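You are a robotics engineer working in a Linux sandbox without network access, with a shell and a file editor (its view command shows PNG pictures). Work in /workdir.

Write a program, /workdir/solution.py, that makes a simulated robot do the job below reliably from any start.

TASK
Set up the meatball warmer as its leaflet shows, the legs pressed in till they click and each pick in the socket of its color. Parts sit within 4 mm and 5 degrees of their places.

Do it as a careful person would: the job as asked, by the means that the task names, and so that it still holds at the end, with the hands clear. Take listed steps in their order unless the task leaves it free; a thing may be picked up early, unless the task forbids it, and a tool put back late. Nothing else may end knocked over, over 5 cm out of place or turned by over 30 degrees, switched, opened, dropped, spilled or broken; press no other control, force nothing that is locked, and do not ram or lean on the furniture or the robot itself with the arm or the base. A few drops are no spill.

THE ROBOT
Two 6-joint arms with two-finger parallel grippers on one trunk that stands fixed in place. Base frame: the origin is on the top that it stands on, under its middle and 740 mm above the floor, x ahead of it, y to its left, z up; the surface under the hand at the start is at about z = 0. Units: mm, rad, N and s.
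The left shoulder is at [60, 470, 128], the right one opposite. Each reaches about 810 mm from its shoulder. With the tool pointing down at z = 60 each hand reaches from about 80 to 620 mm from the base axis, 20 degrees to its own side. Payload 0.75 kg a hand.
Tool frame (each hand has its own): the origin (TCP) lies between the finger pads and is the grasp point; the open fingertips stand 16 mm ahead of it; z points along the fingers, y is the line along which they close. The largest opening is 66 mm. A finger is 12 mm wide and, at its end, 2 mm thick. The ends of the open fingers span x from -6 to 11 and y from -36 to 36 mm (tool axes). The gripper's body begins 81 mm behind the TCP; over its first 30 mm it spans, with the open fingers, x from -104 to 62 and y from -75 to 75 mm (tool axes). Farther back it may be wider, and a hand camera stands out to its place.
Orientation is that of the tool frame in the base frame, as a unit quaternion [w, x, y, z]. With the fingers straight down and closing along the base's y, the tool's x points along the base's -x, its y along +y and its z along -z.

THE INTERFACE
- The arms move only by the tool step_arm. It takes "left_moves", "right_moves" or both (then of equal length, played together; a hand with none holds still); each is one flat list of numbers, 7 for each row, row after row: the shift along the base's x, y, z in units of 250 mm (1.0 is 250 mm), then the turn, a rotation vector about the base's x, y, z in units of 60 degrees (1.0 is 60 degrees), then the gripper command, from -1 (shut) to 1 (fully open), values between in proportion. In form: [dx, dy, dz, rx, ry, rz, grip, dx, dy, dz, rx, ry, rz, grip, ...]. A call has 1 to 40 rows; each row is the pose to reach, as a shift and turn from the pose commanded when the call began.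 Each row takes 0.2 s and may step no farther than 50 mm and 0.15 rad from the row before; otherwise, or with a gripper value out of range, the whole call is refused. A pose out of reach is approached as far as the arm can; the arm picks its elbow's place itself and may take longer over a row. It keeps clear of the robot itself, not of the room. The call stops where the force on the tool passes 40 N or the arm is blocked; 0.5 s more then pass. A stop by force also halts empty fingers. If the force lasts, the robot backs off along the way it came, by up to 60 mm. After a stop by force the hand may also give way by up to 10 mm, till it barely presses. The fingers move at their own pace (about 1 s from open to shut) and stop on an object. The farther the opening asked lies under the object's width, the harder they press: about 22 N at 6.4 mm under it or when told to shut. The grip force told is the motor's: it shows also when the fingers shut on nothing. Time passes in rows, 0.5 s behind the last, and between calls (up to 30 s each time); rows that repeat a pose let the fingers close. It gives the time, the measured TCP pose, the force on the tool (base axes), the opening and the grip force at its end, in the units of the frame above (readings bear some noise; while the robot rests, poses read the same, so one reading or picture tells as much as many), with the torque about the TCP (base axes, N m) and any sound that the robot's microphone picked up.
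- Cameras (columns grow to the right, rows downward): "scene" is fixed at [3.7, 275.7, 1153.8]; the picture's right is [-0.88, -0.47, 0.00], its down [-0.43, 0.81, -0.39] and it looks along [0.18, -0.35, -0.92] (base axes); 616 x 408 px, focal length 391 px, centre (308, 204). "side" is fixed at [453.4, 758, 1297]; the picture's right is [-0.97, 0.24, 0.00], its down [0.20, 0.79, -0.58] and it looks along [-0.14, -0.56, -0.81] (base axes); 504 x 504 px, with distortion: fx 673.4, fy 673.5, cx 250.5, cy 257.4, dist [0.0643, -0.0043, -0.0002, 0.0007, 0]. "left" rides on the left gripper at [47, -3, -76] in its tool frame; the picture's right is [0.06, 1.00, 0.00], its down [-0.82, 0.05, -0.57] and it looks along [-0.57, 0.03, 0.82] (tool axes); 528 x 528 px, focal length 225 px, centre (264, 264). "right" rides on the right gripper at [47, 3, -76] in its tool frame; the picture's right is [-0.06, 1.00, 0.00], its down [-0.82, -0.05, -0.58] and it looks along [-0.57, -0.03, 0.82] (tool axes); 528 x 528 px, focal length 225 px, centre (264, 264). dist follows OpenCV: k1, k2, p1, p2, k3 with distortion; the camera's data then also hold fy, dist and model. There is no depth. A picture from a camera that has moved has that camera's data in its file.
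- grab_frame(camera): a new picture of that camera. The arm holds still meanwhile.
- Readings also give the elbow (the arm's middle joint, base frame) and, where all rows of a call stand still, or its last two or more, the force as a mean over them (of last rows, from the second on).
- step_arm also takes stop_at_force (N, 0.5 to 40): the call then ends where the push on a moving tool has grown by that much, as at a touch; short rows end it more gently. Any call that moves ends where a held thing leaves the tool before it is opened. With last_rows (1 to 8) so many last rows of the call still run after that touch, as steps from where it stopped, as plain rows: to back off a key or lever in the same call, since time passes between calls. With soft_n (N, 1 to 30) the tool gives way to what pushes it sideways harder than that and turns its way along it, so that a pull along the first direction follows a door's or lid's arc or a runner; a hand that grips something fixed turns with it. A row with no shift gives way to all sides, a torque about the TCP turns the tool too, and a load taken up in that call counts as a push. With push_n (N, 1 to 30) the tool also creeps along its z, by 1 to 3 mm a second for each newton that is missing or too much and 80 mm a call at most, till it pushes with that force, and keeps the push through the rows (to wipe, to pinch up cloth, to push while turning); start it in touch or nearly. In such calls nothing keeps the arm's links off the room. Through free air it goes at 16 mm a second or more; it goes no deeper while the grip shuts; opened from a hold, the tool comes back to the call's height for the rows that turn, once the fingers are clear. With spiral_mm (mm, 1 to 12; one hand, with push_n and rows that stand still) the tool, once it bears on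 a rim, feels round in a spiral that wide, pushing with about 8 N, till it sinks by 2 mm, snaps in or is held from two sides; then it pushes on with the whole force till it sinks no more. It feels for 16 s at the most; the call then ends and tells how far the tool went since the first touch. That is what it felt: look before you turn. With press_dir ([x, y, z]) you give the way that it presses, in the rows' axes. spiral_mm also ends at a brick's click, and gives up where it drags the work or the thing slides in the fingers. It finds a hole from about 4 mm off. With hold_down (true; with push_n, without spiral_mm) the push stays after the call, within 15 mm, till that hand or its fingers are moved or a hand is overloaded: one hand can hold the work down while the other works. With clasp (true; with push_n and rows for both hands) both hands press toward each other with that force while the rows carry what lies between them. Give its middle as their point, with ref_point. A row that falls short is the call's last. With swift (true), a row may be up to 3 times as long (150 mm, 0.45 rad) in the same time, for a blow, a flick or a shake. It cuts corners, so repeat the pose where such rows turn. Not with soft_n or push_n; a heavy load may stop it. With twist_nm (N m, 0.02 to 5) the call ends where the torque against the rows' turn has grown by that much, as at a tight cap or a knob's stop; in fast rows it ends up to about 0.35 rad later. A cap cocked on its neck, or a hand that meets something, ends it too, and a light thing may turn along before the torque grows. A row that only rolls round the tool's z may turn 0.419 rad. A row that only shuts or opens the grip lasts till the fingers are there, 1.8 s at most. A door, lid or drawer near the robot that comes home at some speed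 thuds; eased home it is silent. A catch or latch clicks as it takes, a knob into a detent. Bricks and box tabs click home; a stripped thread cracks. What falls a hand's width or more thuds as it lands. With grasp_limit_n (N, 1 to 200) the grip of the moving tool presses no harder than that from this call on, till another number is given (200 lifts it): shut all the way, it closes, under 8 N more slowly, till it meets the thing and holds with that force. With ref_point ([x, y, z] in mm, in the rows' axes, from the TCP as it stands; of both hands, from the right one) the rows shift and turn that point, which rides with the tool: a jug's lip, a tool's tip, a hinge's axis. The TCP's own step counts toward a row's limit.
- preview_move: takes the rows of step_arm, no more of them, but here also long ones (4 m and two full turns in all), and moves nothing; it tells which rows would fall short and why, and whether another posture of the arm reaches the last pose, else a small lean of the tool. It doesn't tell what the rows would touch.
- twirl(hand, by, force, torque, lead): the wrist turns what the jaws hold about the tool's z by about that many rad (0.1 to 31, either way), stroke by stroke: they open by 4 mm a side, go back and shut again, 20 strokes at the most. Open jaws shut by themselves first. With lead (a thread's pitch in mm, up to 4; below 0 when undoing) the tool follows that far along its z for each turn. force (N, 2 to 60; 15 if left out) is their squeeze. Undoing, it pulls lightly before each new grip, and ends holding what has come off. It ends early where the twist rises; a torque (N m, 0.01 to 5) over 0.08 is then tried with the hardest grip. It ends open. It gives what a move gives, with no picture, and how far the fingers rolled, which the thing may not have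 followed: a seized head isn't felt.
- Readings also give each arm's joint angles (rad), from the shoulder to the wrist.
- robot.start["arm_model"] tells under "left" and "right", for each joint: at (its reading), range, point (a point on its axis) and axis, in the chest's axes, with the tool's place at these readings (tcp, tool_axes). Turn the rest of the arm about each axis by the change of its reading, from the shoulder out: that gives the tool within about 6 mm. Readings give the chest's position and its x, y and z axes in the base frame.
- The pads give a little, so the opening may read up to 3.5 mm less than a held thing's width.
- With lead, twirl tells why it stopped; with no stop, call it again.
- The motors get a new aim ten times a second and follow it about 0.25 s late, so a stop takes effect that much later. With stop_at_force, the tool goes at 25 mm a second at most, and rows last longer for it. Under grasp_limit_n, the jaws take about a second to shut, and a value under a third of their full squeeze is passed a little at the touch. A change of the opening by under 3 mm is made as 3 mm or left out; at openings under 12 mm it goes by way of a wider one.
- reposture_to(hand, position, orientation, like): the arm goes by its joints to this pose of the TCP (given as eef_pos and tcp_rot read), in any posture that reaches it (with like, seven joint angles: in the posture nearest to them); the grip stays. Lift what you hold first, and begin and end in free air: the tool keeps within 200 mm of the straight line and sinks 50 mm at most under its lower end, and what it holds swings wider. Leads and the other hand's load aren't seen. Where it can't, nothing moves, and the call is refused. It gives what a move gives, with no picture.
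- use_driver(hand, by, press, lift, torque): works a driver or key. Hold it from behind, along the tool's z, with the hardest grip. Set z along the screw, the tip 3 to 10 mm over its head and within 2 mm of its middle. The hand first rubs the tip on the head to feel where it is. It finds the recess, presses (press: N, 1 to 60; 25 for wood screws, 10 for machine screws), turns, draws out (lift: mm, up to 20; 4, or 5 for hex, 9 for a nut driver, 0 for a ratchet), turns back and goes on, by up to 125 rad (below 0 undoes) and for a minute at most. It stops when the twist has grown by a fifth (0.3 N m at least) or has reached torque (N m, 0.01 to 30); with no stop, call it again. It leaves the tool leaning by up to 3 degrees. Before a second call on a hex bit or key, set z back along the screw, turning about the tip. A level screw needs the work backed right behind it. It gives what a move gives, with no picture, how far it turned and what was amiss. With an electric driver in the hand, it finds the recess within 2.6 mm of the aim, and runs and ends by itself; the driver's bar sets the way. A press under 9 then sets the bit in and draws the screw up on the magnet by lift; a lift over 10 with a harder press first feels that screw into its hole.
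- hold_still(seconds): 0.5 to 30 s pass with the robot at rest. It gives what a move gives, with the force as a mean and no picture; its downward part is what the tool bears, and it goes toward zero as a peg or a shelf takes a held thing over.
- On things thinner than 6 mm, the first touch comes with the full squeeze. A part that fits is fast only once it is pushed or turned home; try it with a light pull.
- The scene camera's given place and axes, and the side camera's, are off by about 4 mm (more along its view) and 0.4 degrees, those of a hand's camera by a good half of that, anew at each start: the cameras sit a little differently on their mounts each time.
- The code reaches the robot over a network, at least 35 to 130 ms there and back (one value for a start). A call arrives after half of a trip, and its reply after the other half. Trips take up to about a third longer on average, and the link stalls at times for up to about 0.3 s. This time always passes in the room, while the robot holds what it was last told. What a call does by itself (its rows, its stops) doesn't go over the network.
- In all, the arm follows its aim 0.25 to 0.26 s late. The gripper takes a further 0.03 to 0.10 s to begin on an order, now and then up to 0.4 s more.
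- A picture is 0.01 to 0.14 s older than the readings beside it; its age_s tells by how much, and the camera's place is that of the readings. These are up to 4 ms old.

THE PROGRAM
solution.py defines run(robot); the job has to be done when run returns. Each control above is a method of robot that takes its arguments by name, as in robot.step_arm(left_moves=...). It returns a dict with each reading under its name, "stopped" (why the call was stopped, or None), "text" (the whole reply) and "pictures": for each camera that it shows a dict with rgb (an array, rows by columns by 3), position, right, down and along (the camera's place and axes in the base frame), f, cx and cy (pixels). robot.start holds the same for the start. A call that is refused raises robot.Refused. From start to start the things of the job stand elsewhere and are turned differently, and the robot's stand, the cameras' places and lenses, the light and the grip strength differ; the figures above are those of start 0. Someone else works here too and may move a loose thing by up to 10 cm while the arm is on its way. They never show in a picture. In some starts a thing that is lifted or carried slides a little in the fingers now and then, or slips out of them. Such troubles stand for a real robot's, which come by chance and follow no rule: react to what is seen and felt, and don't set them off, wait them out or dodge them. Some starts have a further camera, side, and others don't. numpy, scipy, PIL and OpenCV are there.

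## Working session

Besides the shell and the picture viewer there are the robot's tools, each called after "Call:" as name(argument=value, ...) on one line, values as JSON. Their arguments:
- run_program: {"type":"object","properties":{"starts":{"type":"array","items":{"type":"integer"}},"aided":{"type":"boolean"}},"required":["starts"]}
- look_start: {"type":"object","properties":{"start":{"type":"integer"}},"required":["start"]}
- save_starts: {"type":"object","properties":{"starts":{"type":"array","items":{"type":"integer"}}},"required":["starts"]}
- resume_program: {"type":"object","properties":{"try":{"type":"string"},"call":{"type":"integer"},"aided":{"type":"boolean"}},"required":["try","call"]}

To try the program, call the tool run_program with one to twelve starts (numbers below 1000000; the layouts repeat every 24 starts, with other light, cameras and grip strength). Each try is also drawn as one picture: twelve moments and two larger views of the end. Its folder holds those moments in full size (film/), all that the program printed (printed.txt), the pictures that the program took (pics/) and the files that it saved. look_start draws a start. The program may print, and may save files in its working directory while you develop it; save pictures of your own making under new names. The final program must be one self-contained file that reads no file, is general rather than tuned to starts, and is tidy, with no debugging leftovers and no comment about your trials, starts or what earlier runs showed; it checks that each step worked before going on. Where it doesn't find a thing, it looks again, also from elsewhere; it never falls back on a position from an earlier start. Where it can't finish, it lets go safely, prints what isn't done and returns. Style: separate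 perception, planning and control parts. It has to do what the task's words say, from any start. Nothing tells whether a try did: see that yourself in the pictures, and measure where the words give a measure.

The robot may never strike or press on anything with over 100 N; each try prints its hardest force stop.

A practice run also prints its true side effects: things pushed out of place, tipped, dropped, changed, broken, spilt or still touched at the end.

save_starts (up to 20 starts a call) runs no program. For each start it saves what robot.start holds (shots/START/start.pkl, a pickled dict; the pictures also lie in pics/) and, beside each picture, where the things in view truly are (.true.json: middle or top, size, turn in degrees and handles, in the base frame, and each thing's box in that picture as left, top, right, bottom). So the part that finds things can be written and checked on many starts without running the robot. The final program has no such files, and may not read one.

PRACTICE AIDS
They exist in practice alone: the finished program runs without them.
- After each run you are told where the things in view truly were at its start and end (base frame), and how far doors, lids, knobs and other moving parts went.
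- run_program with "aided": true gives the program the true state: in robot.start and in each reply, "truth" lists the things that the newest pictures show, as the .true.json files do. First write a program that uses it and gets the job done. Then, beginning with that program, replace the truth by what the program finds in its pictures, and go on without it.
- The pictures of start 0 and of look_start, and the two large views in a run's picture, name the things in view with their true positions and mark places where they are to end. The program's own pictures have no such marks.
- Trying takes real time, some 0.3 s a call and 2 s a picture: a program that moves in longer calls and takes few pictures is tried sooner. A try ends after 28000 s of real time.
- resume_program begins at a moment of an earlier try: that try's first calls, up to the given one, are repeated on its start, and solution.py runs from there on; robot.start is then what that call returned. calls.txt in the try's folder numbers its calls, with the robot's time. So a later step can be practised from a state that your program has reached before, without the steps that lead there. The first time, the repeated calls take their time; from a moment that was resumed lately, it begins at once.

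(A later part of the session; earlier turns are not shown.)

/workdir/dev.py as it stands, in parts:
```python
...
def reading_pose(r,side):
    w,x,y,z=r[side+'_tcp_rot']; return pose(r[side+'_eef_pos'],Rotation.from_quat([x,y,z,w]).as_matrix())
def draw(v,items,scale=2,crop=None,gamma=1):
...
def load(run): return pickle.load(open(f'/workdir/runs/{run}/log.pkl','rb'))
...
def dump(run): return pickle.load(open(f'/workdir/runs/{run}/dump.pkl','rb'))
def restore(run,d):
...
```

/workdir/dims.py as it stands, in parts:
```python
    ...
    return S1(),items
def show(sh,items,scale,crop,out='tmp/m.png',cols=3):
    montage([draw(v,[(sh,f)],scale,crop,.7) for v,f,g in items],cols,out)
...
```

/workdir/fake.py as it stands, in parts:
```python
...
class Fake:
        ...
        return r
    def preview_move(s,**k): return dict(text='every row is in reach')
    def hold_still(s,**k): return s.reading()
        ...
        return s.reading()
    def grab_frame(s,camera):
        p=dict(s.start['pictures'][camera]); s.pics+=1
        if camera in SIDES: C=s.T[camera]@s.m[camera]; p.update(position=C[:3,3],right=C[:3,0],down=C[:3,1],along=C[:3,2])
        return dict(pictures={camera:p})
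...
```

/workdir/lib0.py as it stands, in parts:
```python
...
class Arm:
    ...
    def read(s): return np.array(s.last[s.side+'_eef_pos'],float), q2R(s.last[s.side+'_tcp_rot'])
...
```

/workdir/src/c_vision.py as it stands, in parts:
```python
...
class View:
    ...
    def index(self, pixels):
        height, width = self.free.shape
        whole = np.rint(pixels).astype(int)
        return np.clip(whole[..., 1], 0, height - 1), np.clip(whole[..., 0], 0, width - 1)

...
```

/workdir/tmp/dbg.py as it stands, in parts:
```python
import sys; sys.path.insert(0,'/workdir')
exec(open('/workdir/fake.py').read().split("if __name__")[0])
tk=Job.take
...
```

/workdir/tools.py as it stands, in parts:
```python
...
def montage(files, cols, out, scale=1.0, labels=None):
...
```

Call:
run_program(starts=[0,2,5,14,17,22], aided=true)

```text
start 0: the program ran to its end; ended at 673 s after 466 calls; force stops 2, the hardest at 42 N; side effects: none; picture: runs/012_start0/film.png
truly, at the start (base frame, mm): candle cup middle [122.0, -248.0, 7.0], turned -115.0 degrees; tea light middle [393.0, -476.0, 21.0], turned -21.0 degrees; candle cup middle [309.0, -440.0, 17.0], turned 90.0 degrees; tea light middle [458.0, -472.0, 21.0], turned -166.0 degrees; pot ring middle [239.0, 340.0, 15.0], turned -67.0 degrees; small pot middle [434.0, 280.0, 45.0], turned -90.0 degrees; pot lid middle [314.0, 180.0, 31.0], turned 90.0 degrees; green pick middle [274.0, -322.0, 16.0], turned -101.0 degrees; white pick middle [314.0, -322.0, 16.0], turned -101.0 degrees; red pick middle [354.0, -322.0, 16.0], turned -101.0 degrees; orange pick middle [394.0, -322.0, 16.0], turned -101.0 degrees; blue pick middle [434.0, -322.0, 16.0], turned -101.0 degrees; yellow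 pick middle [474.0, -322.0, 16.0], turned -101.0 degrees; leg middle [219.0, -255.0, 46.0], turned 90.0 degrees; leg middle [219.0, -310.0, 46.0], turned 90.0 degrees; leg middle [219.0, -365.0, 46.0], turned 90.0 degrees
truly, at the end (base frame, mm): candle cup middle [342.0, -76.0, 28.0], turned -129.0 degrees; tea light middle [342.0, -76.0, 36.0], turned 32.0 degrees; candle cup middle [342.0, -23.0, 28.0], turned -161.0 degrees; tea light middle [343.0, -24.0, 36.0], turned -70.0 degrees; pot ring middle [239.0, 340.0, 15.0], turned -67.0 degrees; small pot middle [434.0, 280.0, 45.0], turned -90.0 degrees; pot lid middle [314.0, 180.0, 31.0], turned 90.0 degrees; green pick middle [274.0, -322.0, 16.0], turned -86.0 degrees; white pick middle [314.0, -322.0, 16.0], turned -86.0 degrees; red pick middle [354.0, -322.0, 16.0], turned -86.0 degrees; orange pick middle [394.0, -322.0, 16.0], turned -86.0 degrees; blue pick middle [434.0, -322.0, 16.0], turned -86.0 degrees; yellow pick middle [474.0, -322.0, 16.0], turned -86.0 degrees; leg middle [301.0, 7.0, 58.0], turned 92.0 degrees; leg middle [300.0, -107.0, 58.0], turned 106.0 degrees; leg middle [399.0, -50.0, 58.0], turned 97.0 degrees
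the right arm was stopped (stopped in row 6 (right hand): the force on the tool passed its limit at 40 N (the readings are from after the stop); the commanded pose is now the measured one)
the right arm was stopped (stopped in row 4 (right hand): the force on the tool passed its limit at 42 N (the readings are from after the stop); the commanded pose is now the measured one)
the leg is not where it was
FAILED the leg is not in its place
Not done: the leg is not in its place.

start 2: the program ran to its end; ended at 1599 s after 1012 calls; force stops 0; side effects: none; picture: runs/012_start2/film.png
truly, at the start (base frame, mm): candle cup middle [236.0, -487.0, 15.0], turned 35.0 degrees; tea light middle [384.0, -440.0, 21.0], turned 90.0 degrees; candle cup middle [309.0, -440.0, 17.0], turned 90.0 degrees; tea light middle [487.0, -464.0, 21.0], turned 150.0 degrees; pot ring middle [254.0, 391.0, 13.0], turned -46.0 degrees; small pot middle [434.0, 280.0, 45.0], turned -90.0 degrees; pot lid middle [314.0, 180.0, 31.0], turned 90.0 degrees; green pick middle [274.0, -323.0, 16.0], turned -102.0 degrees; white pick middle [314.0, -323.0, 16.0], turned -102.0 degrees; red pick middle [354.0, -323.0, 16.0], turned -102.0 degrees; orange pick middle [394.0, -323.0, 16.0], turned -102.0 degrees; blue pick middle [434.0, -323.0, 16.0], turned -102.0 degrees; yellow pick middle [474.0, -323.0, 16.0], turned -102.0 degrees; leg middle [219.0, -255.0, 46.0], turned 90.0 degrees; leg middle [219.0, -310.0, 46.0], turned 90.0 degrees; leg middle [219.0, -365.0, 46.0], turned 90.0 degrees
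truly, at the end (base frame, mm): candle cup middle [343.0, -77.0, 28.0], turned 144.0 degrees; tea light middle [343.0, -77.0, 36.0], turned 160.0 degrees; candle cup middle [342.0, -22.0, 28.0], turned -178.0 degrees; tea light middle [342.0, -21.0, 36.0], turned -152.0 degrees; pot ring middle [330.0, -42.0, 90.0], turned 30.0 degrees; small pot middle [333.0, -49.0, 122.0], turned -180.0 degrees; pot lid middle [333.0, -50.0, 170.0], turned 113.0 degrees; green pick middle [272.0, -323.0, 16.0], turned -88.0 degrees; white pick middle [408.0, -163.0, 37.0], turned 169.0 degrees; red pick middle [280.0, 65.0, 84.0], turned 0.0 degrees; orange pick middle [347.0, -205.0, 6.0], turned 166.0 degrees; blue pick middle [221.0, -145.0, 6.0], turned -5.0 degrees; yellow pick middle [150.0, -34.0, 6.0], turned -121.0 degrees; leg middle [301.0, -107.0, 58.0], turned 95.0 degrees; leg middle [301.0, 7.0, 58.0], turned 94.0 degrees; leg middle [400.0, -50.0, 58.0], turned 100.0 degrees
the right arm was stopped (stopped in row 5 (right hand): the held thing left the tool; the commanded pose is now the measured one)
the leg is not where it was
the red pick is not where it was
FAILED the red pick is not in its place
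the right arm was stopped (out of reach)
FAILED the right arm was stopped (out of reach)
the right arm finds no way
the right arm finds no way
no grasp takes the yellow pick to its place
FAILED the yellow pick is not in its place
the right arm finds no way
the green pick has been moved
the green pick has been moved
the green pick has been moved
FAILED the green pick is not in its place
the blue pick is not where it was
the right arm finds no way
the right arm finds no way
FAILED the blue pick is not in its place
the white pick is not where it was
no grasp takes the white pick to its place
no grasp takes the white pick to its place
FAILED the white pick is not in its place

start 5: the program ran to its end; ended at 506 s after 333 calls; force stops 0; side effects: none; picture: runs/012_start5/film.png
truly, at the start (base frame, mm): candle cup middle [141.0, -361.0, 7.0], turned -178.0 degrees; tea light middle [384.0, -440.0, 21.0], turned 90.0 degrees; candle cup middle [301.0, -478.0, 17.0], turned -53.0 degrees; tea light middle [462.0, -462.0, 21.0], turned -60.0 degrees; pot ring middle [235.0, 363.0, 15.0], turned 12.0 degrees; small pot middle [415.0, 375.0, 45.0], turned 84.0 degrees; pot lid middle [298.0, 202.0, 31.0], turned 90.0 degrees; green pick middle [274.0, -323.0, 16.0], turned -101.0 degrees; white pick middle [314.0, -323.0, 16.0], turned -101.0 degrees; red pick middle [354.0, -323.0, 16.0], turned -101.0 degrees; orange pick middle [394.0, -323.0, 16.0], turned -101.0 degrees; blue pick middle [434.0, -323.0, 16.0], turned -101.0 degrees; yellow pick middle [474.0, -323.0, 16.0], turned -101.0 degrees; leg middle [219.0, -255.0, 46.0], turned 90.0 degrees; leg middle [219.0, -310.0, 46.0], turned 90.0 degrees; leg middle [219.0, -365.0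, 46.0], turned 90.0 degrees
truly, at the end (base frame, mm): candle cup middle [342.0, -24.0, 28.0], turned -163.0 degrees; tea light middle [343.0, -76.0, 36.0], turned 152.0 degrees; candle cup middle [343.0, -76.0, 28.0], turned 4.0 degrees; tea light middle [342.0, -23.0, 36.0], turned -1.0 degrees; pot ring middle [235.0, 363.0, 15.0], turned 12.0 degrees; small pot middle [415.0, 375.0, 45.0], turned 84.0 degrees; pot lid middle [298.0, 202.0, 31.0], turned 90.0 degrees; green pick middle [274.0, -322.0, 16.0], turned -97.0 degrees; white pick middle [314.0, -322.0, 16.0], turned -97.0 degrees; red pick middle [354.0, -322.0, 16.0], turned -97.0 degrees; orange pick middle [394.0, -323.0, 16.0], turned -97.0 degrees; blue pick middle [434.0, -323.0, 16.0], turned -97.0 degrees; yellow pick middle [474.0, -323.0, 16.0], turned -97.0 degrees; leg middle [301.0, 7.0, 59.0], turned 111.0 degrees; leg middle [219.0, -310.0, 46.0], turned 90.0 degrees; leg middle [219.0, -365.0, 46.0], turned 90.0 degrees
the leg does not go into its place
the leg is not where it was
the leg is not where it was
the leg is not where it was
FAILED the leg is not in its place
Not done: the leg is not in its place.

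start 14: the program ran to its end; ended at 1250 s after 836 calls; force stops 1, the hardest at 41 N; side effects: none; picture: runs/012_start14/film.png
truly, at the start (base frame, mm): candle cup middle [188.0, -524.0, 17.0], turned -151.0 degrees; tea light middle [373.0, -523.0, 21.0], turned -95.0 degrees; candle cup middle [302.0, -532.0, 16.0], turned 91.0 degrees; tea light middle [430.0, -527.0, 21.0], turned 171.0 degrees; pot ring middle [209.0, 287.0, 15.0], turned 15.0 degrees; small pot middle [393.0, 276.0, 45.0], turned -76.0 degrees; pot lid middle [301.0, 150.0, 31.0], turned 104.0 degrees; green pick middle [268.0, -370.0, 16.0], turned -105.0 degrees; white pick middle [308.0, -370.0, 16.0], turned -105.0 degrees; red pick middle [348.0, -371.0, 16.0], turned -105.0 degrees; orange pick middle [388.0, -372.0, 16.0], turned -105.0 degrees; blue pick middle [428.0, -373.0, 16.0], turned -105.0 degrees; yellow pick middle [468.0, -374.0, 16.0], turned -105.0 degrees; leg middle [214.0, -301.0, 46.0], turned 89.0 degrees; leg middle [213.0, -356.0, 46.0], turned 89.0 degrees; leg middle [212.0, -411.0, 46.0], turned 89.0 degrees
truly, at the end (base frame, mm): candle cup middle [341.0, -75.0, 28.0], turned -19.0 degrees; tea light middle [342.0, -128.0, 36.0], turned -16.0 degrees; candle cup middle [342.0, -127.0, 28.0], turned -166.0 degrees; tea light middle [341.0, -76.0, 36.0], turned -96.0 degrees; pot ring middle [330.0, -94.0, 90.0], turned 30.0 degrees; small pot middle [335.0, -100.0, 122.0], turned -180.0 degrees; pot lid middle [335.0, -99.0, 170.0], turned 66.0 degrees; green pick middle [269.0, -370.0, 16.0], turned -88.0 degrees; white pick middle [309.0, -370.0, 16.0], turned -88.0 degrees; red pick middle [314.0, 38.0, 22.0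], turned 138.0 degrees; orange pick middle [312.0, -226.0, 30.0], turned 90.0 degrees; blue pick middle [429.0, -373.0, 16.0], turned -88.0 degrees; yellow pick middle [469.0, -374.0, 16.0], turned -88.0 degrees; leg middle [301.0, -44.0, 58.0], turned 96.0 degrees; leg middle [400.0, -102.0, 58.0], turned 101.0 degrees; leg middle [300.0, -158.0, 58.0], turned 79.0 degrees
the candle cup is not where it was
the left arm was stopped (stopped in row 4 (left hand): the force on the tool passed its limit at 41 N (the readings are from after the stop); the commanded pose is now the measured one)
the leg is not where it was
the right arm was stopped (stopped in row 5 (right hand): the held thing left the tool; the commanded pose is now the measured one)
the leg is not where it was
the right arm was stopped (stopped in row 23 (right hand): the held thing left the tool; the commanded pose is now the measured one)
the leg is not where it was
the lid has been moved
the lid is not where it was
the red pick is not where it was
the red pick is not where it was
FAILED the red pick is not in its place
the orange pick is not where it was
the orange pick is not where it was
the orange pick is not found
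FAILED the orange pick is not in its place
Not done: the orange pick is not in its place.

start 17: the program ran to its end; ended at 691 s after 459 calls; force stops 0; side effects: none; picture: runs/012_start17/film.png
truly, at the start (base frame, mm): candle cup middle [134.0, -247.0, 7.0], turned -88.0 degrees; tea light middle [392.0, -425.0, 21.0], turned 150.0 degrees; candle cup middle [306.0, -412.0, 17.0], turned 2.0 degrees; tea light middle [456.0, -390.0, 21.0], turned 90.0 degrees; pot ring middle [260.0, 401.0, 15.0], turned -149.0 degrees; small pot middle [434.0, 330.0, 45.0], turned -90.0 degrees; pot lid middle [314.0, 230.0, 31.0], turned 90.0 degrees; green pick middle [274.0, -272.0, 16.0], turned -101.0 degrees; white pick middle [314.0, -272.0, 16.0], turned -101.0 degrees; red pick middle [354.0, -272.0, 16.0], turned -101.0 degrees; orange pick middle [394.0, -272.0, 16.0], turned -101.0 degrees; blue pick middle [434.0, -272.0, 16.0], turned -101.0 degrees; yellow pick middle [474.0, -272.0, 16.0], turned -101.0 degrees; leg middle [219.0, -205.0, 46.0], turned 90.0 degrees; leg middle [219.0, -260.0, 46.0], turned 90.0 degrees; leg middle [219.0, -315.0, 46.0], turned 90.0 degrees
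truly, at the end (base frame, mm): candle cup middle [339.0, 23.0, 28.0], turned -90.0 degrees; tea light middle [339.0, 23.0, 36.0], turned -135.0 degrees; candle cup middle [338.0, -32.0, 28.0], turned 55.0 degrees; tea light middle [338.0, -31.0, 36.0], turned 139.0 degrees; pot ring middle [260.0, 401.0, 15.0], turned -149.0 degrees; small pot middle [434.0, 330.0, 45.0], turned -90.0 degrees; pot lid middle [314.0, 230.0, 31.0], turned 90.0 degrees; green pick middle [274.0, -272.0, 16.0], turned -86.0 degrees; white pick middle [314.0, -272.0, 16.0], turned -86.0 degrees; red pick middle [354.0, -272.0, 16.0], turned -86.0 degrees; orange pick middle [394.0, -272.0, 16.0], turned -86.0 degrees; blue pick middle [434.0, -272.0, 16.0], turned -86.0 degrees; yellow pick middle [474.0, -272.0, 16.0], turned -86.0 degrees; leg middle [297.0, 52.0, 58.0], turned 93.0 degrees; leg middle [396.0, -5.0, 58.0], turned 58.0 degrees; leg middle [298.0, -63.0, 58.0], turned 51.0 degrees
the right arm was stopped (stopped in row 1 (right hand): the held thing left the tool; the commanded pose is now the measured one)
the leg has been moved
the leg has been moved
FAILED the leg is not in its place
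Not done: the leg is not in its place.

start 22: the program ran to its end; ended at 1251 s after 789 calls; force stops 0; side effects: none; picture: runs/012_start22/film.png
truly, at the start (base frame, mm): candle cup middle [138.0, -311.0, 7.0], turned 106.0 degrees; tea light middle [384.0, -451.0, 21.0], turned 93.0 degrees; candle cup middle [309.0, -440.0, 17.0], turned 90.0 degrees; tea light middle [476.0, -441.0, 21.0], turned -55.0 degrees; pot ring middle [135.0, 203.0, 11.0], turned -88.0 degrees; small pot middle [319.0, 388.0, 43.0], turned -17.0 degrees; pot lid middle [304.0, 178.0, 31.0], turned 89.0 degrees; green pick middle [274.0, -322.0, 16.0], turned -101.0 degrees; white pick middle [314.0, -322.0, 16.0], turned -101.0 degrees; red pick middle [354.0, -322.0, 16.0], turned -101.0 degrees; orange pick middle [394.0, -322.0, 16.0], turned -101.0 degrees; blue pick middle [434.0, -322.0, 16.0], turned -101.0 degrees; yellow pick middle [474.0, -322.0, 16.0], turned -101.0 degrees; leg middle [219.0, -255.0, 46.0], turned 90.0 degrees; leg middle [219.0, -310.0, 46.0], turned 90.0 degrees; leg middle [219.0, -365.0, 46.0], turned 90.0 degrees
truly, at the end (base frame, mm): candle cup middle [343.0, -23.0, 28.0], turned 148.0 degrees; tea light middle [343.0, -76.0, 36.0], turned 163.0 degrees; candle cup middle [343.0, -77.0, 28.0], turned 144.0 degrees; tea light middle [344.0, -23.0, 36.0], turned -1.0 degrees; pot ring middle [331.0, -43.0, 90.0], turned 30.0 degrees; small pot middle [335.0, -50.0, 122.0], turned 0.0 degrees; pot lid middle [336.0, -50.0, 170.0], turned 44.0 degrees; green pick middle [395.0, 88.0, 22.0], turned 119.0 degrees; white pick middle [325.0, -320.0, 16.0], turned -85.0 degrees; red pick middle [256.0, 75.0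, 25.0], turned 12.0 degrees; orange pick middle [365.0, -176.0, 35.0], turned 90.0 degrees; blue pick middle [445.0, -319.0, 16.0], turned -85.0 degrees; yellow pick middle [485.0, -318.0, 16.0], turned -85.0 degrees; leg middle [301.0, 7.0, 58.0], turned 91.0 degrees; leg middle [400.0, -50.0, 58.0], turned 80.0 degrees; leg middle [301.0, -107.0, 58.0], turned 118.0 degrees
no grasp takes the red pick to its place
the red pick is not where it was
FAILED the red pick is not in its place
the orange pick is not where it was
no grasp takes the orange pick to its place
no grasp takes the orange pick to its place
FAILED the orange pick is not in its place
no grasp takes the yellow pick to its place
no grasp takes the yellow pick to its place
no grasp takes the yellow pick to its place
no grasp takes the yellow pick to its place
FAILED the yellow pick is not in its place
no grasp takes the green pick to its place
the green pick is not where it was
FAILED the green pick is not in its place
Not done: the green pick is not in its place.
```

```bash
cd /workdir; for s in 0 5; do echo == $s; awk '/LOCATED leg/{f=1} f' runs/012_start$s/trace.txt | grep -v -e search -e register -e preview | cut -c1-165 | head -64; done
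```

```text
== 0
 249  371.5 LOCATED leg right [-114.8 -204.8   10.8] tilt [-0.3 -0.3] yaw -0.06
 249  371.5   plan right 1.82 grasp 1 to [299.8   6.2  23.9] [0. 0. 1.] q [ 0.9 -0.3  2.5  0.   0.7 -0.1]
 252  375.1       measure leg 3 merit 0.74 moved [ 0.1  0.  -0.1] [ 0.1 -0.   0. ]
 252  375.1       measure leg 1 merit 0.75 moved [ 0.1  0.1 -0.2] [ 0.1 -0.  -0. ]
 257  382.5     home_in 4 [0.5 0.2 1.5] [ 0.1  0.1 -0.1]
 260  385.4     grips True 14.00
 261  387.2   TAKEN leg width 14.00 in hand [-0.3  0.1 -0.5  0.2  0.1  0.2]
 264  391.7       measure leg 1 merit 0.63 moved [ 0.1  0.3 -0.1] [-0.2 -0.8 -0. ]
 264  391.7       measure leg 1 merit 0.65 moved [ 0.4  0.9 -0.9] [-0.2 -0.3 -0. ]
 264  391.7     load [-0.5  0.2 -0.4  0.4 -0.7  0.1] width 14.00 q [ 1.1  0.5  1.3 -0.   1.1  0.1]
 268  395.7     home_in 4 [ 0.4 -0.3  0.5] [-0.2  0.1  0.1]
 270  397.7     lower True 2 [0.3 0.3 4.1] F [1.7 4.  3. ]
 278  408.4 step_arm heard: snap
 281  413.9     press 11 [  2.    3.1 -14.3] F [-2.1 -3.1 15.2]
 284  421.2   PUT
 291  429.2       measure leg 2 merit 0.73 moved [-2.7 -3.6 12.7] [0.  2.2 0.1]
 291  429.2 LOCATED leg right [-33.2  57.1  22.2] tilt [-0.   0.1] yaw 60.09
 291  429.2 DONE leg 0.86
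 297  439.2       measure leg 2 merit 0.77 moved [0.3 0.1 0.2] [ 0.3 -0.2  0.2]
 297  439.2 LOCATED leg right [-114.9 -314.7   10.6] tilt [-0.3 -0.2] yaw -2.63
 297  439.2   plan right 1.80 grasp 1 to [398.6 -51.3  23.9] [0. 0. 1.] q [ 0.6 -0.6  2.7  0.1  0.8 -0.2]
 300  442.5       measure leg 3 merit 0.78 moved [ 0.  -0.  -0.2] [ 0.  -0.1  0. ]
 300  442.5       measure leg 1 merit 0.77 moved [ 0.  -0.  -0.1] [ 0. -0.  0.]
 304  449.2     home_in 3 [-0.1 -0.3  1.7] [ 0.1 -0.1  0. ]
 307  452.0     grips True 13.70
 308  453.8   TAKEN leg width 13.70 in hand [ 0.2 -0.  -0.2 -0.  -0.   0.1]
 311  460.4       measure leg 1 merit 0.69 moved [ 0.1  0.4 -0. ] [-0.2 -0.8 -0. ]
 311  460.4       measure leg 1 merit 0.69 moved [ 0.2  0.5 -0. ] [-0.2 -1.  -0. ]
 311  460.4     load [-0.   0.2 -0.2  0.2 -0.9  0.1] width 13.70 q [ 0.9  0.5  1.2 -0.   1.2  0.1]
 315  464.6     home_in 4 [-0.3 -0.4  0.8] [-0.1  0.   0.1]
 317  466.6     lower False 2 [0.7 0.4 8.6] F [1.4 2.3 4.1]
 319  468.4       measure leg 1 merit 0.71 moved [-0.1 -0.1  0.1] [ 0.1 -0.7 -0. ]
 319  468.4       measure leg 1 merit 0.71 moved [-0.4 -0.3  0.7] [ 0.  -1.1 -0. ]
 319  468.4     load [ 0.1  0.2 -0.4  0.1 -1.6  0.1] width 13.70 q [ 0.9  0.5  1.2 -0.   1.2  0.1]
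 324  474.1     home_in 5 [ 0.4 -0.3 -2.6] [ 0.  -0.3 -0.2]
 326  475.9     lower False 2 [ 0.1 -0.1  7.6] F [-1.3 -1.   2.6]
 328  477.7       measure leg 1 merit 0.68 moved [ 0.4  0.4 -0.1] [ 0.1 -1.6 -0. ]
 328  477.7       measure leg 1 merit 0.68 moved [ 0.5  0.5 -0.3] [ 0.1 -1.6 -0. ]
 328  477.7     load [-0.1  0.2 -0.2  0.  -3.2  0.1] width 13.70 q [ 0.9  0.6  1.2 -0.   1.2  0.1]
 331  481.2     home_in 3 [0.6 0.1 4.3] [0.1 0.1 0.3]
 333  483.4     lower True 2 [0.7 0.7 3.4] F [0.1 2.  4. ]
 338  488.8 step_arm heard: snap
 344  499.0     press 11 [  3.1   3.1 -16. ] F [-1.  -1.1 16.5]
 347  505.4   PUT
 354  513.5       measure leg 2 merit 0.80 moved [-3.5 -3.4 14.5] [-0.4  2.4  2.1]
 354  513.5 LOCATED leg right [66.  -0.2 22.4] tilt [0.1 0.3] yaw 46.74
 354  513.5 DONE leg 0.77
 360  522.5       measure leg 2 merit 0.76 moved [ 0.3  0.2 -0.2] [ 0.2 -0.2 -0.7]
 360  522.5 LOCATED leg right [-114.8 -259.7   10.5] tilt [-0.4 -0.1] yaw -0.53
 360  522.5   plan right 1.76 grasp 1 to [ 299.4 -108.1   23.9] [0. 0. 1.] q [ 0.8 -0.4  2.6 -0.   0.7  0. ]
 363  526.1       measure leg 3 merit 0.72 moved [ 0.1 -0.1  0.1] [ 0.1 -0.   0. ]
 363  526.1       measure leg 1 merit 0.77 moved [ 0.2 -0.1 -0.1] [ 0.  -0.1  0. ]
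 368  533.5     home_in 4 [0.1 0.1 1.7] [ 0.1 -0.   0.1]
 371  536.5     grips True 14.00
 372  538.4   TAKEN leg width 14.00 in hand [-0.3  0.2 -0.1  0.2 -0.3  0. ]
 375  543.1       measure leg 1 merit 0.73 moved [ 0.2  0.4 -0.1] [-0.4 -0.7 -0. ]
 375  543.1       measure leg 1 merit 0.74 moved [ 0.3  0.6 -0.4] [-0.4 -0.6 -0. ]
 375  543.1     load [-0.6  0.2  0.1  0.6 -1.  -0.1] width 14.00 q [ 1.   0.2  1.8  0.   1.  -0.1]
 381  549.0     home_in 6 [-0.  -0.8 -1. ] [-0.   0.1 -0. ]
 383  551.0     lower True 2 [0.4 0.3 5.2] F [0.3 1.2 3.8]
 389  558.2 step_arm heard: snap
 394  566.0     press 11 [  2.3   3.3 -17. ] F [ 0.7 -0.2 17.3]
 397  572.8   PUT
 404  581.2       measure leg 2 merit 0.41 moved [-0.5 -2.7  4. ] [ 9.4 14.9  0.9]
== 5
 251  381.2 LOCATED leg right [-114.7 -205.4   10.1] tilt [-0.1  0.1] yaw 3.09
 251  381.2   plan right 1.82 grasp 1 to [299.5   6.7  23.9] [0. 0. 1.] q [ 0.9 -0.3  2.4  0.   0.7 -0.2]
 254  384.8       measure leg 3 merit 0.76 moved [0.1 0.1 0.3] [ 0.1 -0.3  0. ]
 254  384.8       measure leg 1 merit 0.78 moved [ 0.2  0.2 -0. ] [ 0.1 -0.1  0. ]
 259  392.7     home_in 4 [ 0.  -0.3  1.2] [-0.  -0.1  0. ]
 262  395.7     grips True 13.90
 263  397.5   TAKEN leg width 13.90 in hand [-0.5 -0.  -1.2  0.   0.1  0.2]
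 266  402.1       measure leg 1 merit 0.64 moved [0.4 0.4 0.1] [ 0.8 -0.8  0. ]
 266  402.1       measure leg 1 merit 0.65 moved [ 0.6  0.7 -0.4] [ 0.8 -0.5  0. ]
 266  402.1     load [-0.9 -0.3 -1.2 -0.7 -0.7  0.3] width 13.90 q [ 1.1  0.5  1.3 -0.   1.1  0.1]
 272  408.4     home_in 6 [ 0.1 -1.5 -1.2] [0.3 0.2 0. ]
 273  409.2     lower False 1 [ 0.9  1.1 11.2] F [1.8 4.6 7.9]
 275  410.8       measure leg 1 merit 0.62 moved [-0.1 -0.2  0.1] [-0.8  3.7 -0. ]
 275  410.8       measure leg 1 merit 0.65 moved [-0.4 -0.8 -0.4] [-0.8  6.3 -0.1]
 275  410.8     load [-0.8 -0.2 -0.7  0.1  5.6  0.2] width 13.60 q [ 1.1  0.5  1.3 -0.1  1.1  0.1]
 277  414.3     home_in 2 [0.4 0.3 3.5] [ 0.1 -0.2 -0.1]
 279  416.8     lower False 2 [0.7 2.2 9.3] F [1.6 2.4 7.5]
 281  418.6       measure leg 1 merit 0.72 moved [0.3 0.6 0.3] [0.2 0.3 0. ]
 281  418.6       measure leg 1 merit 0.73 moved [ 0.5  0.9 -0. ] [0.2 0.6 0. ]
 281  418.6     load [-1.6 -0.2 -0.7 -0.1  6.   0.3] width 13.90 q [ 1.1  0.4  1.4 -0.   1.   0.1]
 288  425.6     home_in 7 [ 0.  -1.  -0.7] [0.  0.  0.2]
 290  427.9     lower False 2 [0.2 2.2 9.4] F [0.7 3.  6.6]
 291  429.7 TROUBLE in put the leg does not go into its place
 301  443.9       measure leg 2 merit 0.36 moved [ 0.5 -0.9 -2.7] [ -6.8 -14.   -3.7]
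 307  453.1 found leg[253. -35.  45.]
 307  453.1 TROUBLE in locate the leg is not where it was
 313  464.5       measure leg 2 merit 0.33 moved [ 1.4  1.4 -6.6] [  9.6 -18.5  -0.1]
 319  474.7 found leg[249. -31.  56.]
 319  474.7 TROUBLE in locate the leg is not where it was
 325  485.9       measure leg 2 merit 0.31 moved [ 6.2 -4.1 -7.4] [ 26.3 -11.5  -1.7]
 331  498.0 found leg[249. -85.  47.]
 331  498.0 TROUBLE in locate the leg is not where it was
 331  498.0 TROUBLE in assemble the leg is not in its place
 333  506.2 end; real 1117.08 cpu 200.87
```

```bash
cd /workdir && sed -n 60,80p dev.py; cat tools.py | head -30; cat dims.py | head -50
```

```text
    V=[]
    for e in d['views']:
        v=View(unpack(_L[run][e['n']][2])['pictures'][e['side']],e['camera']); v.tool=e['tool']; v.grey=e['grey']; v.side=e['side']; v.mask_fingers(e['opening']); v.truth=_L[run][e['n']][2].get('truth'); V.append(v)
    p=sc.parts[d['index']]; sc._block(V,p)
    return sc,p,V
import cv2, numpy as np, pickle, json, glob, os
def montage(files, cols, out, scale=1.0, labels=None):
    ims=[cv2.imread(f) if isinstance(f,str) else f for f in files]
    h=max(i.shape[0] for i in ims); w=max(i.shape[1] for i in ims)
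    rows=(len(ims)+cols-1)//cols
    M=np.zeros((rows*h,cols*w,3),np.uint8)
    for k,i in enumerate(ims):
        i=i.copy()
        if labels: cv2.putText(i,str(labels[k]),(5,20),0,0.7,(0,255,255),2)
        M[k//cols*h:k//cols*h+i.shape[0],k%cols*w:k%cols*w+i.shape[1]]=i
    if scale!=1: M=cv2.resize(M,None,fx=scale,fy=scale,interpolation=cv2.INTER_AREA if scale<1 else cv2.INTER_CUBIC)
    cv2.imwrite(out,M)
def pics(run,tag=None,side=None):
    return [e for e in pickle.load(open(f'runs/{run}/log.pkl','rb')) if e['kind']=='pic' and (tag is None or e['tag']==tag) and (side is None or e['cam']==side)]
def bgr(e): return np.ascontiguousarray(e['pic']['rgb'][:,:,::-1])
from dev import *
D=pickle.load(open('tmp/parts.pkl','rb'))
def views(run,idx):
    out=[]
    for i in idx:
        p,c,f,t=D[run][i]; v=View(p,c); v.free=f; out.append(v)
    return out
def circ(r,z,x=0,y=0,n=48,c=0):
    a=(np.arange(n)+.5)*2*np.pi/n; o=np.zeros(n)
    return np.c_[x+r*np.cos(a),y+r*np.sin(a),o+z,-np.sin(a),np.cos(a),o,o+c]
def line(a,b,n=10): return edge_line(a,b,n)
def flank(r,z0,z1,eye,x=0,y=0,n=10):
    o=eye[:2]-[x,y]; d=np.linalg.norm(o)
    if d<1.3*r: return []
    return [line([x+r*np.cos(a),y+r*np.sin(a),z0],[x+r*np.cos(a),y+r*np.sin(a),z1],n) for a in heading(o)+np.arccos(r/d)*np.array([-1,1])]
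class Raw:
    def __init__(s,S): s.S=S
    def edges(s,eye): return s.S
def fitdims(make,p0,groups,cov,sig=2.0,reaches=(5,4,3,2,2,1.5,1.5)):
    """make(p,eye)->(list of sample arrays, occluder Shape). groups: [(views,frame)]"""
    names=list(p0); p=np.array([p0[k] for k in names],float); pp=p.copy()
    items=[]
    for g,(V,fr) in enumerate(groups):
        f=fr
        class S0:
            def edges(s,eye):
                L,oc=make(dict(zip(names,p)),eye); S=np.vstack(L); return S[~oc.hides(S[:,:3],eye)]
        f=track(V,S0(),fr,cov).frame
        items+=[[v,f.copy(),g] for v in V]
    n=len(p); m=len(items)
    for reach in reaches:
        H=np.zeros((n+6*m,)*2); b=np.zeros(n+6*m); sc=[]
        for k,(v,f,g) in enumerate(items):
            eye=apply(inverse(f),v.camera[:3,3]); L,oc=make(dict(zip(names,p)),eye); S=np.vstack(L)
            ok=~oc.hides(S[:,:3],eye)&v.sees(apply(f,S[:,:3]))
            if not ok.any(): continue
            M=v.match(Raw(S[ok]),f,reach); miss,J=M.linearise(f); Jp=[]
            base=v.project(apply(f,S[ok,:3]))
            for i in range(n):
                q=p.copy(); q[i]+=.02; S2=np.vstack(make(dict(zip(names,q)),eye)[0])
                Jp.append(((v.project(apply(f,S2[ok,:3]))-base)*M.normals).sum(1)/.02 if len(S2)==len(S) else 0*miss)
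            A=np.zeros((len(miss),n+6*m)); A[:,:n]=np.array(Jp).T; A[:,n+6*k:n+6*k+6]=J
            w=M.weights/(1+(4*miss/reach)**2)*4/reach; H+=A.T@(w[:,None]*A); b+=A.T@(w*miss); sc.append((M.weights*np.exp(-miss**2)).mean())
        H[:n,:n]+=np.eye(n)/sig**2; b[:n]+=(p-pp)/sig**2
        K=np.linalg.inv(spread(.3,.1)); K0=np.linalg.inv(cov)
        for k,(v,f,g) in enumerate(items):
            s=slice(n+6*k,n+6*k+6); first=[j for j,it in enumerate(items) if it[2]==g][0]; t=slice(n+6*first,n+6*first+6)
            if first==k: H[s,s]+=K0; b[s]+=K0@to_twist(inverse(groups[g][1])@f)
            else:
                d=to_twist(inverse(items[first][1])@f); H[s,s]+=K; H[t,t]+=K; H[s,t]-=K; H[t,s]-=K; b[s]+=K@d; b[t]-=K@d
```

```bash
cd /workdir && cat > tmp/show.py <<'EOF'
import sys; sys.path.insert(0,'/workdir')
from dev import *
# usage: show.py out scale crop run:n[:view] ...   (raw and overlay side by side)
out,scale,crop=sys.argv[1],float(sys.argv[2]),int(sys.argv[3]); ims=[]; lab=[]; raw=[]
for a in sys.argv[4:]:
    a=a.split(':'); run=a[0].replace('s','_start'); n=int(a[1])
    d=[d for d in dump(run) if d['n']==n][-1]; sc,p,V=restore(run,d)
    for v in (V if len(a)<3 else [V[int(a[2])]]):
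        ims.append(draw(v,[(p.kind.shape,d['frame'])],scale,crop,0.6)); lab.append(':'.join(a[:2]))
        class E:
            def __init__(s,sh): s.sh=sh
            def edges(s,eye): return s.sh.edges(eye)
        b=v.free; v.free=b*0; raw.append(draw(v,[(p.kind.shape,d['frame'])],scale,crop,0.6)); v.free=b
montage(raw+ims if len(ims)<=4 else ims,min(len(ims),4),out,1,lab+lab)
EOF
python3 tmp/show.py tmp/v.png 2 420 012s5:266 012s0:311 012s0:404
```

```text
(no output)
```

View /workdir/tmp/v.png

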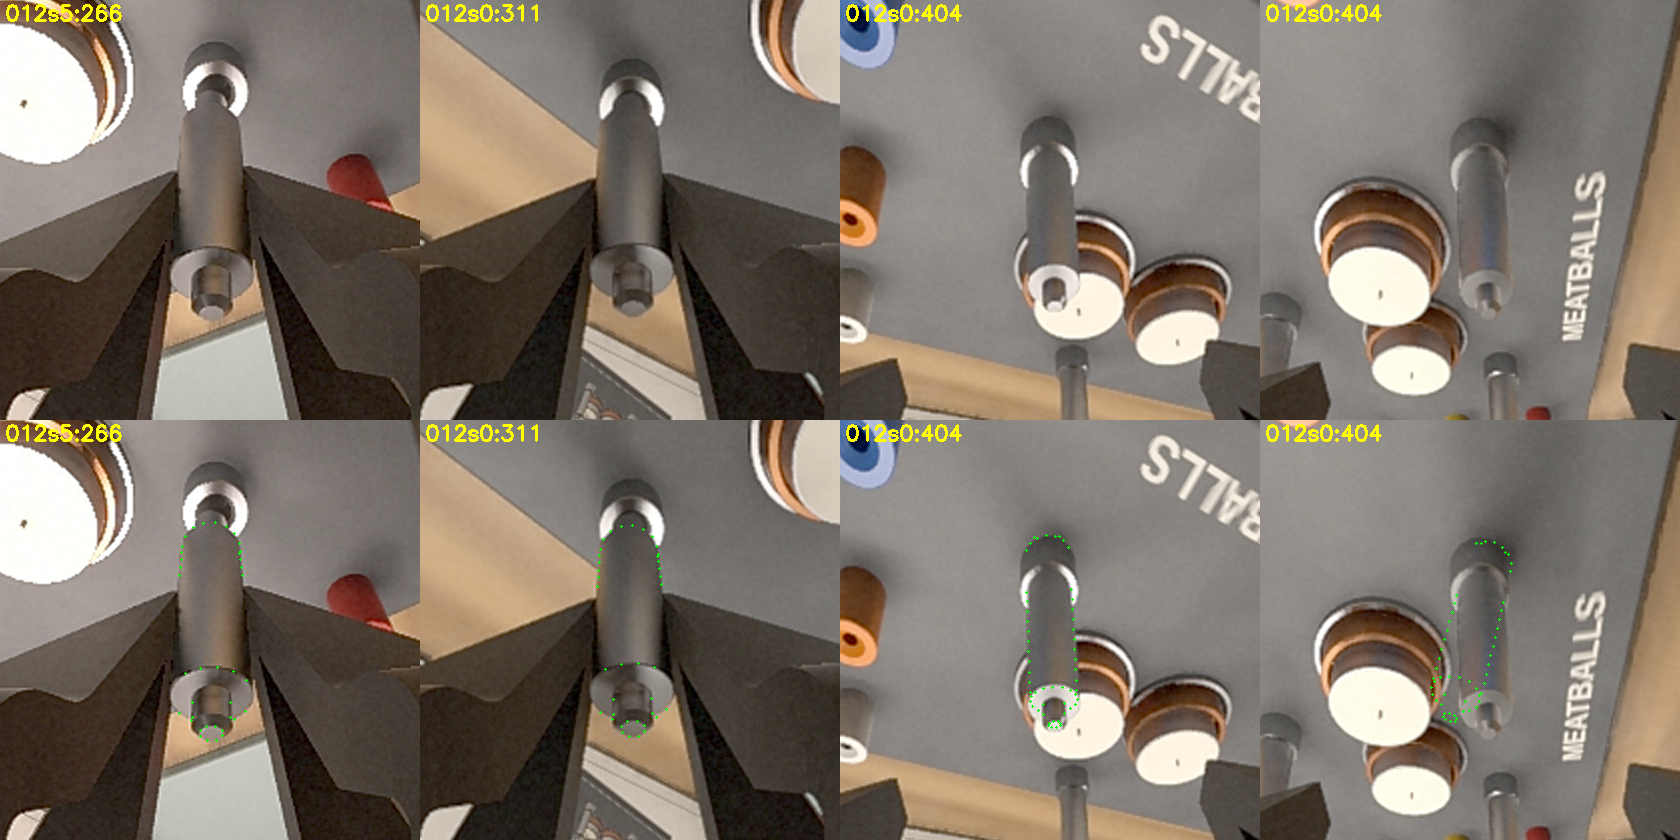

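```bash
cd /workdir && sed -n 50,80p dims.py; cat > tmp/refit.py <<'EOF'
import sys; sys.path.insert(0,'/workdir')
from dev import *
src=open('dims.py').read().replace("D=pickle.load(open('tmp/parts.pkl','rb'))","")
exec(src[:src.index('def show') if 'def show' in src else None].split('if __name__')[0])
def groups(runs,name,hand=True,most=40):
    G=[]
    for run in runs:
        D=dump(run); last=None
        for i,d in enumerate(D):
            if not d['part'].endswith(name) or d['merit']<.5: continue
            inhand=d['pivot'] is not None
            if len(d['views'])==3 or (d['doubt'] is None):
                sc,p,V=restore(run,d); G.append((V,d['frame'],'free'))
            if inhand and hand and i and D[i-1]['pivot'] is None:
                sc,p,V=restore(run,d); G.append((V,d['prior'],'hand'))
    return G
EOF
```

```text
                d=to_twist(inverse(items[first][1])@f); H[s,s]+=K; H[t,t]+=K; H[s,t]-=K; H[t,s]-=K; b[s]+=K@d; b[t]-=K@d
        x=-np.linalg.solve(H,b); p+=x[:n]
        for k,it in enumerate(items): it[1]=it[1]@from_twist(x[n+6*k:n+6*k+6])
    sd=np.sqrt(np.diag(np.linalg.inv(H))[:n])
    print({k:(float(round(a,2)),float(round(s,2))) for k,a,s in zip(names,p,sd)},np.round(sc,2))
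    seen=set()
    for v,f,g in items:
        if g not in seen: seen.add(g); print('  pose',f[:3,3],to_twist(f)[3:]/DEG)
    class S1:
        def edges(s,eye):
            L,oc=make(dict(zip(names,p)),eye); S=np.vstack(L); return S[~oc.hides(S[:,:3],eye)]
    return S1(),items
def show(sh,items,scale,crop,out='tmp/m.png',cols=3):
    montage([draw(v,[(sh,f)],scale,crop,.7) for v,f,g in items],cols,out)
RUNS=list(D)
```

```bash
cd /workdir && for s in 2 14 17; do echo == $s; grep -B7 -A3 "left the tool" runs/012_start$s/trace.txt | grep -v -e search -e register -e preview -e "TROUBLE in [tpa]"| cut -c1-150 | head -24; done
```

```text
== 2
 426  602.1     home_in 3 [0.1 0.5 3.8] [-0.  -0.1 -0. ]
 429  605.2     grips True 13.90
 430  607.0   TAKEN leg width 13.90 in hand [ 0.3  0.  -0.6 -0.   0.  -0.3]
 433  609.5       measure leg 1 merit 0.47 moved [ 0.2 -0.4  0.3] [-0.2  2.6  0. ]
 433  609.5       measure leg 1 merit 0.55 moved [  1.4   3.  -11.1] [-0.6 -5.6 -0.1]
 433  609.5     load [-0.3  0.3 10.7  0.5 -5.6 -0.4] width 13.90 q [ 1.   0.2  1.8 -0.   1.  -0.1]
 434  612.1 step_arm stopped in row 5 (right hand): the held thing left the tool; the commanded pose is now the measured one
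 434  612.1 TROUBLE in home_in the right arm was stopped (stopped in row 5 (right hand): the held thing left the tool; the commanded pose is now the m
 444  626.7       measure leg 2 merit 0.33 moved [ 5.3 -2.2 -5.4] [ 1.8  9.  -0.3]
== 14
 409  594.5 step_arm stops so far: 1, the hardest at 41 N
 409  594.5   TAKEN leg width 13.90 in hand [-0.5 -0.  -1.  -0.  -0.2 -0. ]
 411  596.1 step_arm stops so far: 1, the hardest at 41 N
 412  596.1       measure leg 1 merit 0.27 moved [ 0.1 -0.2 -0.1] [-0.2 -0.3  0. ]
 412  596.1       measure leg 1 merit 0.60 moved [  1.5   1.5 -10.6] [ 0.  -5.2 -0. ]
 412  596.1     load [-0.1  0.   9.7 -0.1 -5.4 -0. ] width 13.90 q [ 0.8  0.4  1.5 -0.   1.1  0.1]
 413  598.8 step_arm stops so far: 1, the hardest at 41 N|stopped in row 5 (right hand): the held thing left the tool; the commanded pose is now the m
 413  598.8 TROUBLE in home_in the right arm was stopped (stopped in row 5 (right hand): the held thing left the tool; the commanded pose is now the m
 414  599.6 step_arm stops so far: 1, the hardest at 41 N
 415  600.8 step_arm stops so far: 1, the hardest at 41 N
 416  605.3 step_arm stops so far: 1, the hardest at 41 N
--
 494  711.9 step_arm stops so far: 1, the hardest at 41 N
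 494  711.9   TAKEN leg width 13.90 in hand [-0.9 -0.  -1.3 -0.  -0.2 -0.2]
 496  714.0 step_arm stops so far: 1, the hardest at 41 N
 497  714.0       measure leg 1 merit 0.31 moved [0.5 0.3 1. ] [0.3 1.8 0. ]
 497  714.0       measure leg 1 merit 0.38 moved [-2.9 -2.7 -6.4] [  0.3 -26.4   0. ]
 497  714.0     load [  7.9   0.1   3.9  -0.4 -26.6  -0.1] width 5.90 q [ 0.9  0.1  1.9 -0.   0.9  0.2]
 498  719.9 step_arm stops so far: 1, the hardest at 41 N|stopped in row 23 (right hand): the held thing left the tool; the commanded pose is now the 
 498  719.9 TROUBLE in home_in the right arm was stopped (stopped in row 23 (right hand): the held thing left the tool; the commanded pose is now the 
 499  720.7 step_arm stops so far: 1, the hardest at 41 N
 500  721.9 step_arm stops so far: 1, the hardest at 41 N
 501  726.4 step_arm stops so far: 1, the hardest at 41 N
== 17
 423  628.3     load [ 5.2  0.3 11.   0.8  8.7 -0.1] width 5.70 q [ 1.   0.4  1.5  0.   1.1 -0. ]
 428  635.3     home_in 5 [-0.1  0.5  2. ] [-0.   0.   0.3]
 429  636.4     lower False 1 [-0.   0.8 14.3] F [ 5.  10.  16.7]
 431  637.8       measure leg 1 merit 0.49 moved [ 0.5  0.1 -0.1] [-0.4 -0.6  0. ]
 431  637.8       measure leg 1 merit 0.49 moved [ 0.5  0.2 -0.7] [-0.7 -0.3  0. ]
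 431  637.8     load [ 5.   0.1 11.2  1.2  8.1 -0.2] width 5.70 q [ 1.   0.2  1.7  0.1  0.8 -0. ]
 435  643.6 step_arm stopped in row 1 (right hand): the held thing left the tool; the commanded pose is now the measured one
 435  643.6 TROUBLE in home_in the right arm was stopped (stopped in row 1 (right hand): the held thing left the tool; the commanded pose is now the m
 445  658.5       measure leg 2 merit 0.47 moved [  8.1   3.1 -10.1] [-13.2 -28.9  -6.4]
```

```bash
cd /workdir && cat > tmp/calls.py <<'EOF'
import sys; sys.path.insert(0,'/workdir')
from dev import *
np.set_printoptions(precision=1)
run=sys.argv[1].replace('s','_start'); L=load(run); a,b=map(int,sys.argv[2:4]); side=sys.argv[4] if len(sys.argv)>4 else 'right'
for n in range(a,b+1):
    name,kw,r=L[n]
    if name=='preview_move': continue
    if name=='grab_frame':
        t=[(x['name'],np.round(x['centre'],1).tolist(),x.get('tilt')) for x in r.get('truth',[]) if len(sys.argv)>5 and sys.argv[5] in x['name']]
        print(n,'pic',t if t else ''); continue
    R=np.reshape(kw.get(side+'_moves',[0]*7),(-1,7))
    print(n,name[:4],'%.1f'%r['clock'],len(R),'cmd',R[-1,:3]*250,'g%.0f'%(33*(R[-1,6]+1)),'pos',np.array(r[side+'_eef_pos']),'w',r[side+'_width'],'gf',r[side+'_gripper_force'],'F',np.array(r[side+'_force']),(r['stopped'] or '')[:60],*[l for l in r['text'].split('\n') if 'heard' in l])
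EOF
python3 tmp/calls.py 012s2 427 442 right leg; python3 tmp/calls.py 012s14 407 416 right leg;  python3 tmp/calls.py 012s14 492 501 right leg; python3 tmp/show.py tmp/v.png 2 420 012s2:433 012s14:412 012s14:497 012s17:423
```

```text
427 step 603.3 3 cmd [ -2.5  -3.6 -11.9] g27 pos [ 302.2 -100.    79.7] w 26.8 gf 0.1 F [1.1 0.5 4.7] 
428 step 604.3 2 cmd [-0.3 -0.3 -3.9] g27 pos [ 302.  -100.4   75.2] w 26.8 gf 0.0 F [-0.6  1.4  4.8] 
429 step 605.2 1 cmd [0. 0. 0.] g0 pos [ 302.7 -100.8   74.7] w 13.9 gf 24.8 F [-0.6 -2.   6.3] 
430 step 607.0 6 cmd [ 1.8  3.1 32.8] g0 pos [ 301.2 -103.1   80.2] w 13.9 gf 24.9 F [  2.3   5.4 -21.5] 
432 step 609.5 9 cmd [ 0.4 -2.   9.1] g0 pos [ 300.5 -105.3   89.6] w 13.9 gf 24.7 F [  6.4  12.3 -15.6] 
433 pic [('leg', [301.0, -107.0, 58.0], 0), ('leg', [301.0, 7.0, 58.0], 0), ('leg', [400.0, -50.0, 58.0], 0)]
434 step 612.1 5 cmd [ 3.   6.4 17.3] g0 pos [307.2 -95.3 123.4] w 0.0 gf 19.2 F [-1.4 -0.8 -0.7] stopped in row 5 (right hand): the held thing left the tool;
435 step 612.9 1 cmd [1.2 1.9 6.1] g0 pos [307.1 -95.1 124.2] w 0.0 gf 19.5 F [-1.8 -3.5 -4.5] 
436 step 614.0 1 cmd [0. 0. 0.] g27 pos [307.1 -94.8 124.5] w 27.0 gf 0.0 F [ 1.3  1.6 -1.8] 
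437 step 618.6 20 cmd [ 1.6 -1.3 73.1] g27 pos [310.6 -93.  194.6] w 27.0 gf 0.1 F [-0.2 -0.3 -5.8] 
438 step 619.9 1 cmd [0. 0. 0.] g66 pos [311.  -92.6 195.7] w 65.9 gf 0.1 F [-0.5  0.3 -4.6] 
440 step 622.6 10 cmd [-25.7 -12.1  -1.9] g66 pos [ 286.6 -105.   197.1] w 65.9 gf 0.1 F [ 4.5 11.1  2.9] 
441 pic [('leg', [301.0, -107.0, 58.0], 0), ('leg', [301.0, 7.0, 58.0], 0), ('leg', [400.0, -50.0, 58.0], 0)]
407 step 591.7 1 cmd [-0.4 -0.1 -2.8] g27 pos [401.  -96.4  76.8] w 26.7 gf 0.2 F [0.2 0.2 5.4] 
408 step 592.7 1 cmd [0. 0. 0.] g0 pos [400.5 -96.8  75.3] w 13.9 gf 23.2 F [ 0.4 -0.7  3.9] 
409 step 594.5 6 cmd [ 1.8  1.9 35.1] g0 pos [397.8 -98.7  80.9] w 13.9 gf 23.3 F [  2.9   1.4 -19.1] 
411 step 596.1 5 cmd [ 0.6 -1.2  6.5] g0 pos [397.8 -99.7  89.2] w 13.9 gf 23.2 F [  5.9   6.9 -11.8] 
412 pic [('leg', [301.0, -43.0, 58.0], 0), ('leg', [400.0, -101.0, 58.0], 0), ('leg', [212.0, -411.0, 46.0], 0)]
413 step 598.8 5 cmd [ 2.8  2.9 14.4] g0 pos [403.3 -93.9 125. ] w 0.0 gf 18.1 F [-0.7  0.6  0.4] stopped in row 5 (right hand): the held thing left the tool;
414 step 599.6 1 cmd [1.3 1.4 6.6] g0 pos [403.8 -93.4 125.3] w 0.0 gf 18.3 F [ 1.5  1.2 -2.2] 
415 step 600.8 1 cmd [0. 0. 0.] g27 pos [403.8 -93.3 126.4] w 27.1 gf 0.0 F [-3.5 -4.6 -4.7] 
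416 step 605.3 20 cmd [-0.4 -0.5 75. ] g27 pos [405.6 -91.7 197.6] w 27.1 gf 0.1 F [-1.5 -0.9 -5.6] 
492 step 709.2 2 cmd [ 1.6 -0.4 -2.8] g27 pos [ 300.5 -153.6   60.7] w 26.7 gf 0.0 F [-2.  -2.6  0.9] 
493 step 710.2 1 cmd [0. 0. 0.] g0 pos [ 300.7 -153.8   60.5] w 13.9 gf 23.0 F [-0.7 -3.   5.8] 
494 step 711.9 6 cmd [ 1.8  2.3 30.2] g0 pos [ 298.4 -156.2   67.1] w 13.9 gf 23.3 F [  5.6   8.1 -22.1] 
496 step 714.0 7 cmd [-0.8 -0.7 24.9] g0 pos [ 298.2 -156.4  107.2] w 5.9 gf 23.1 F [-1.5 -1.7  1.6] 
497 pic [('leg', [301.0, -44.0, 58.0], 0), ('leg', [400.0, -102.0, 58.0], 0), ('leg', [300.0, -158.0, 58.0], 0)]
498 step 719.9 23 cmd [13.8 12.4 -6.6] g0 pos [ 314.3 -140.7  106.3] w 0.0 gf 18.5 F [-2.5 -2.  -1.2] stopped in row 23 (right hand): the held thing left the tool
499 step 720.7 1 cmd [1.4 1.8 5.2] g0 pos [ 314.6 -140.4  106.3] w 0.0 gf 18.1 F [ 1.9  2.  -1.9] 
500 step 721.9 1 cmd [0. 0. 0.] g27 pos [ 315.  -140.4  106.4] w 27.1 gf 0.1 F [ 1.6  2.6 -1.6] 
501 step 726.4 20 cmd [-0.1 -0.1 71.1] g27 pos [ 316.6 -138.5  174.3] w 27.1 gf 0.0 F [ 0.7  0.8 -5.5] 
```

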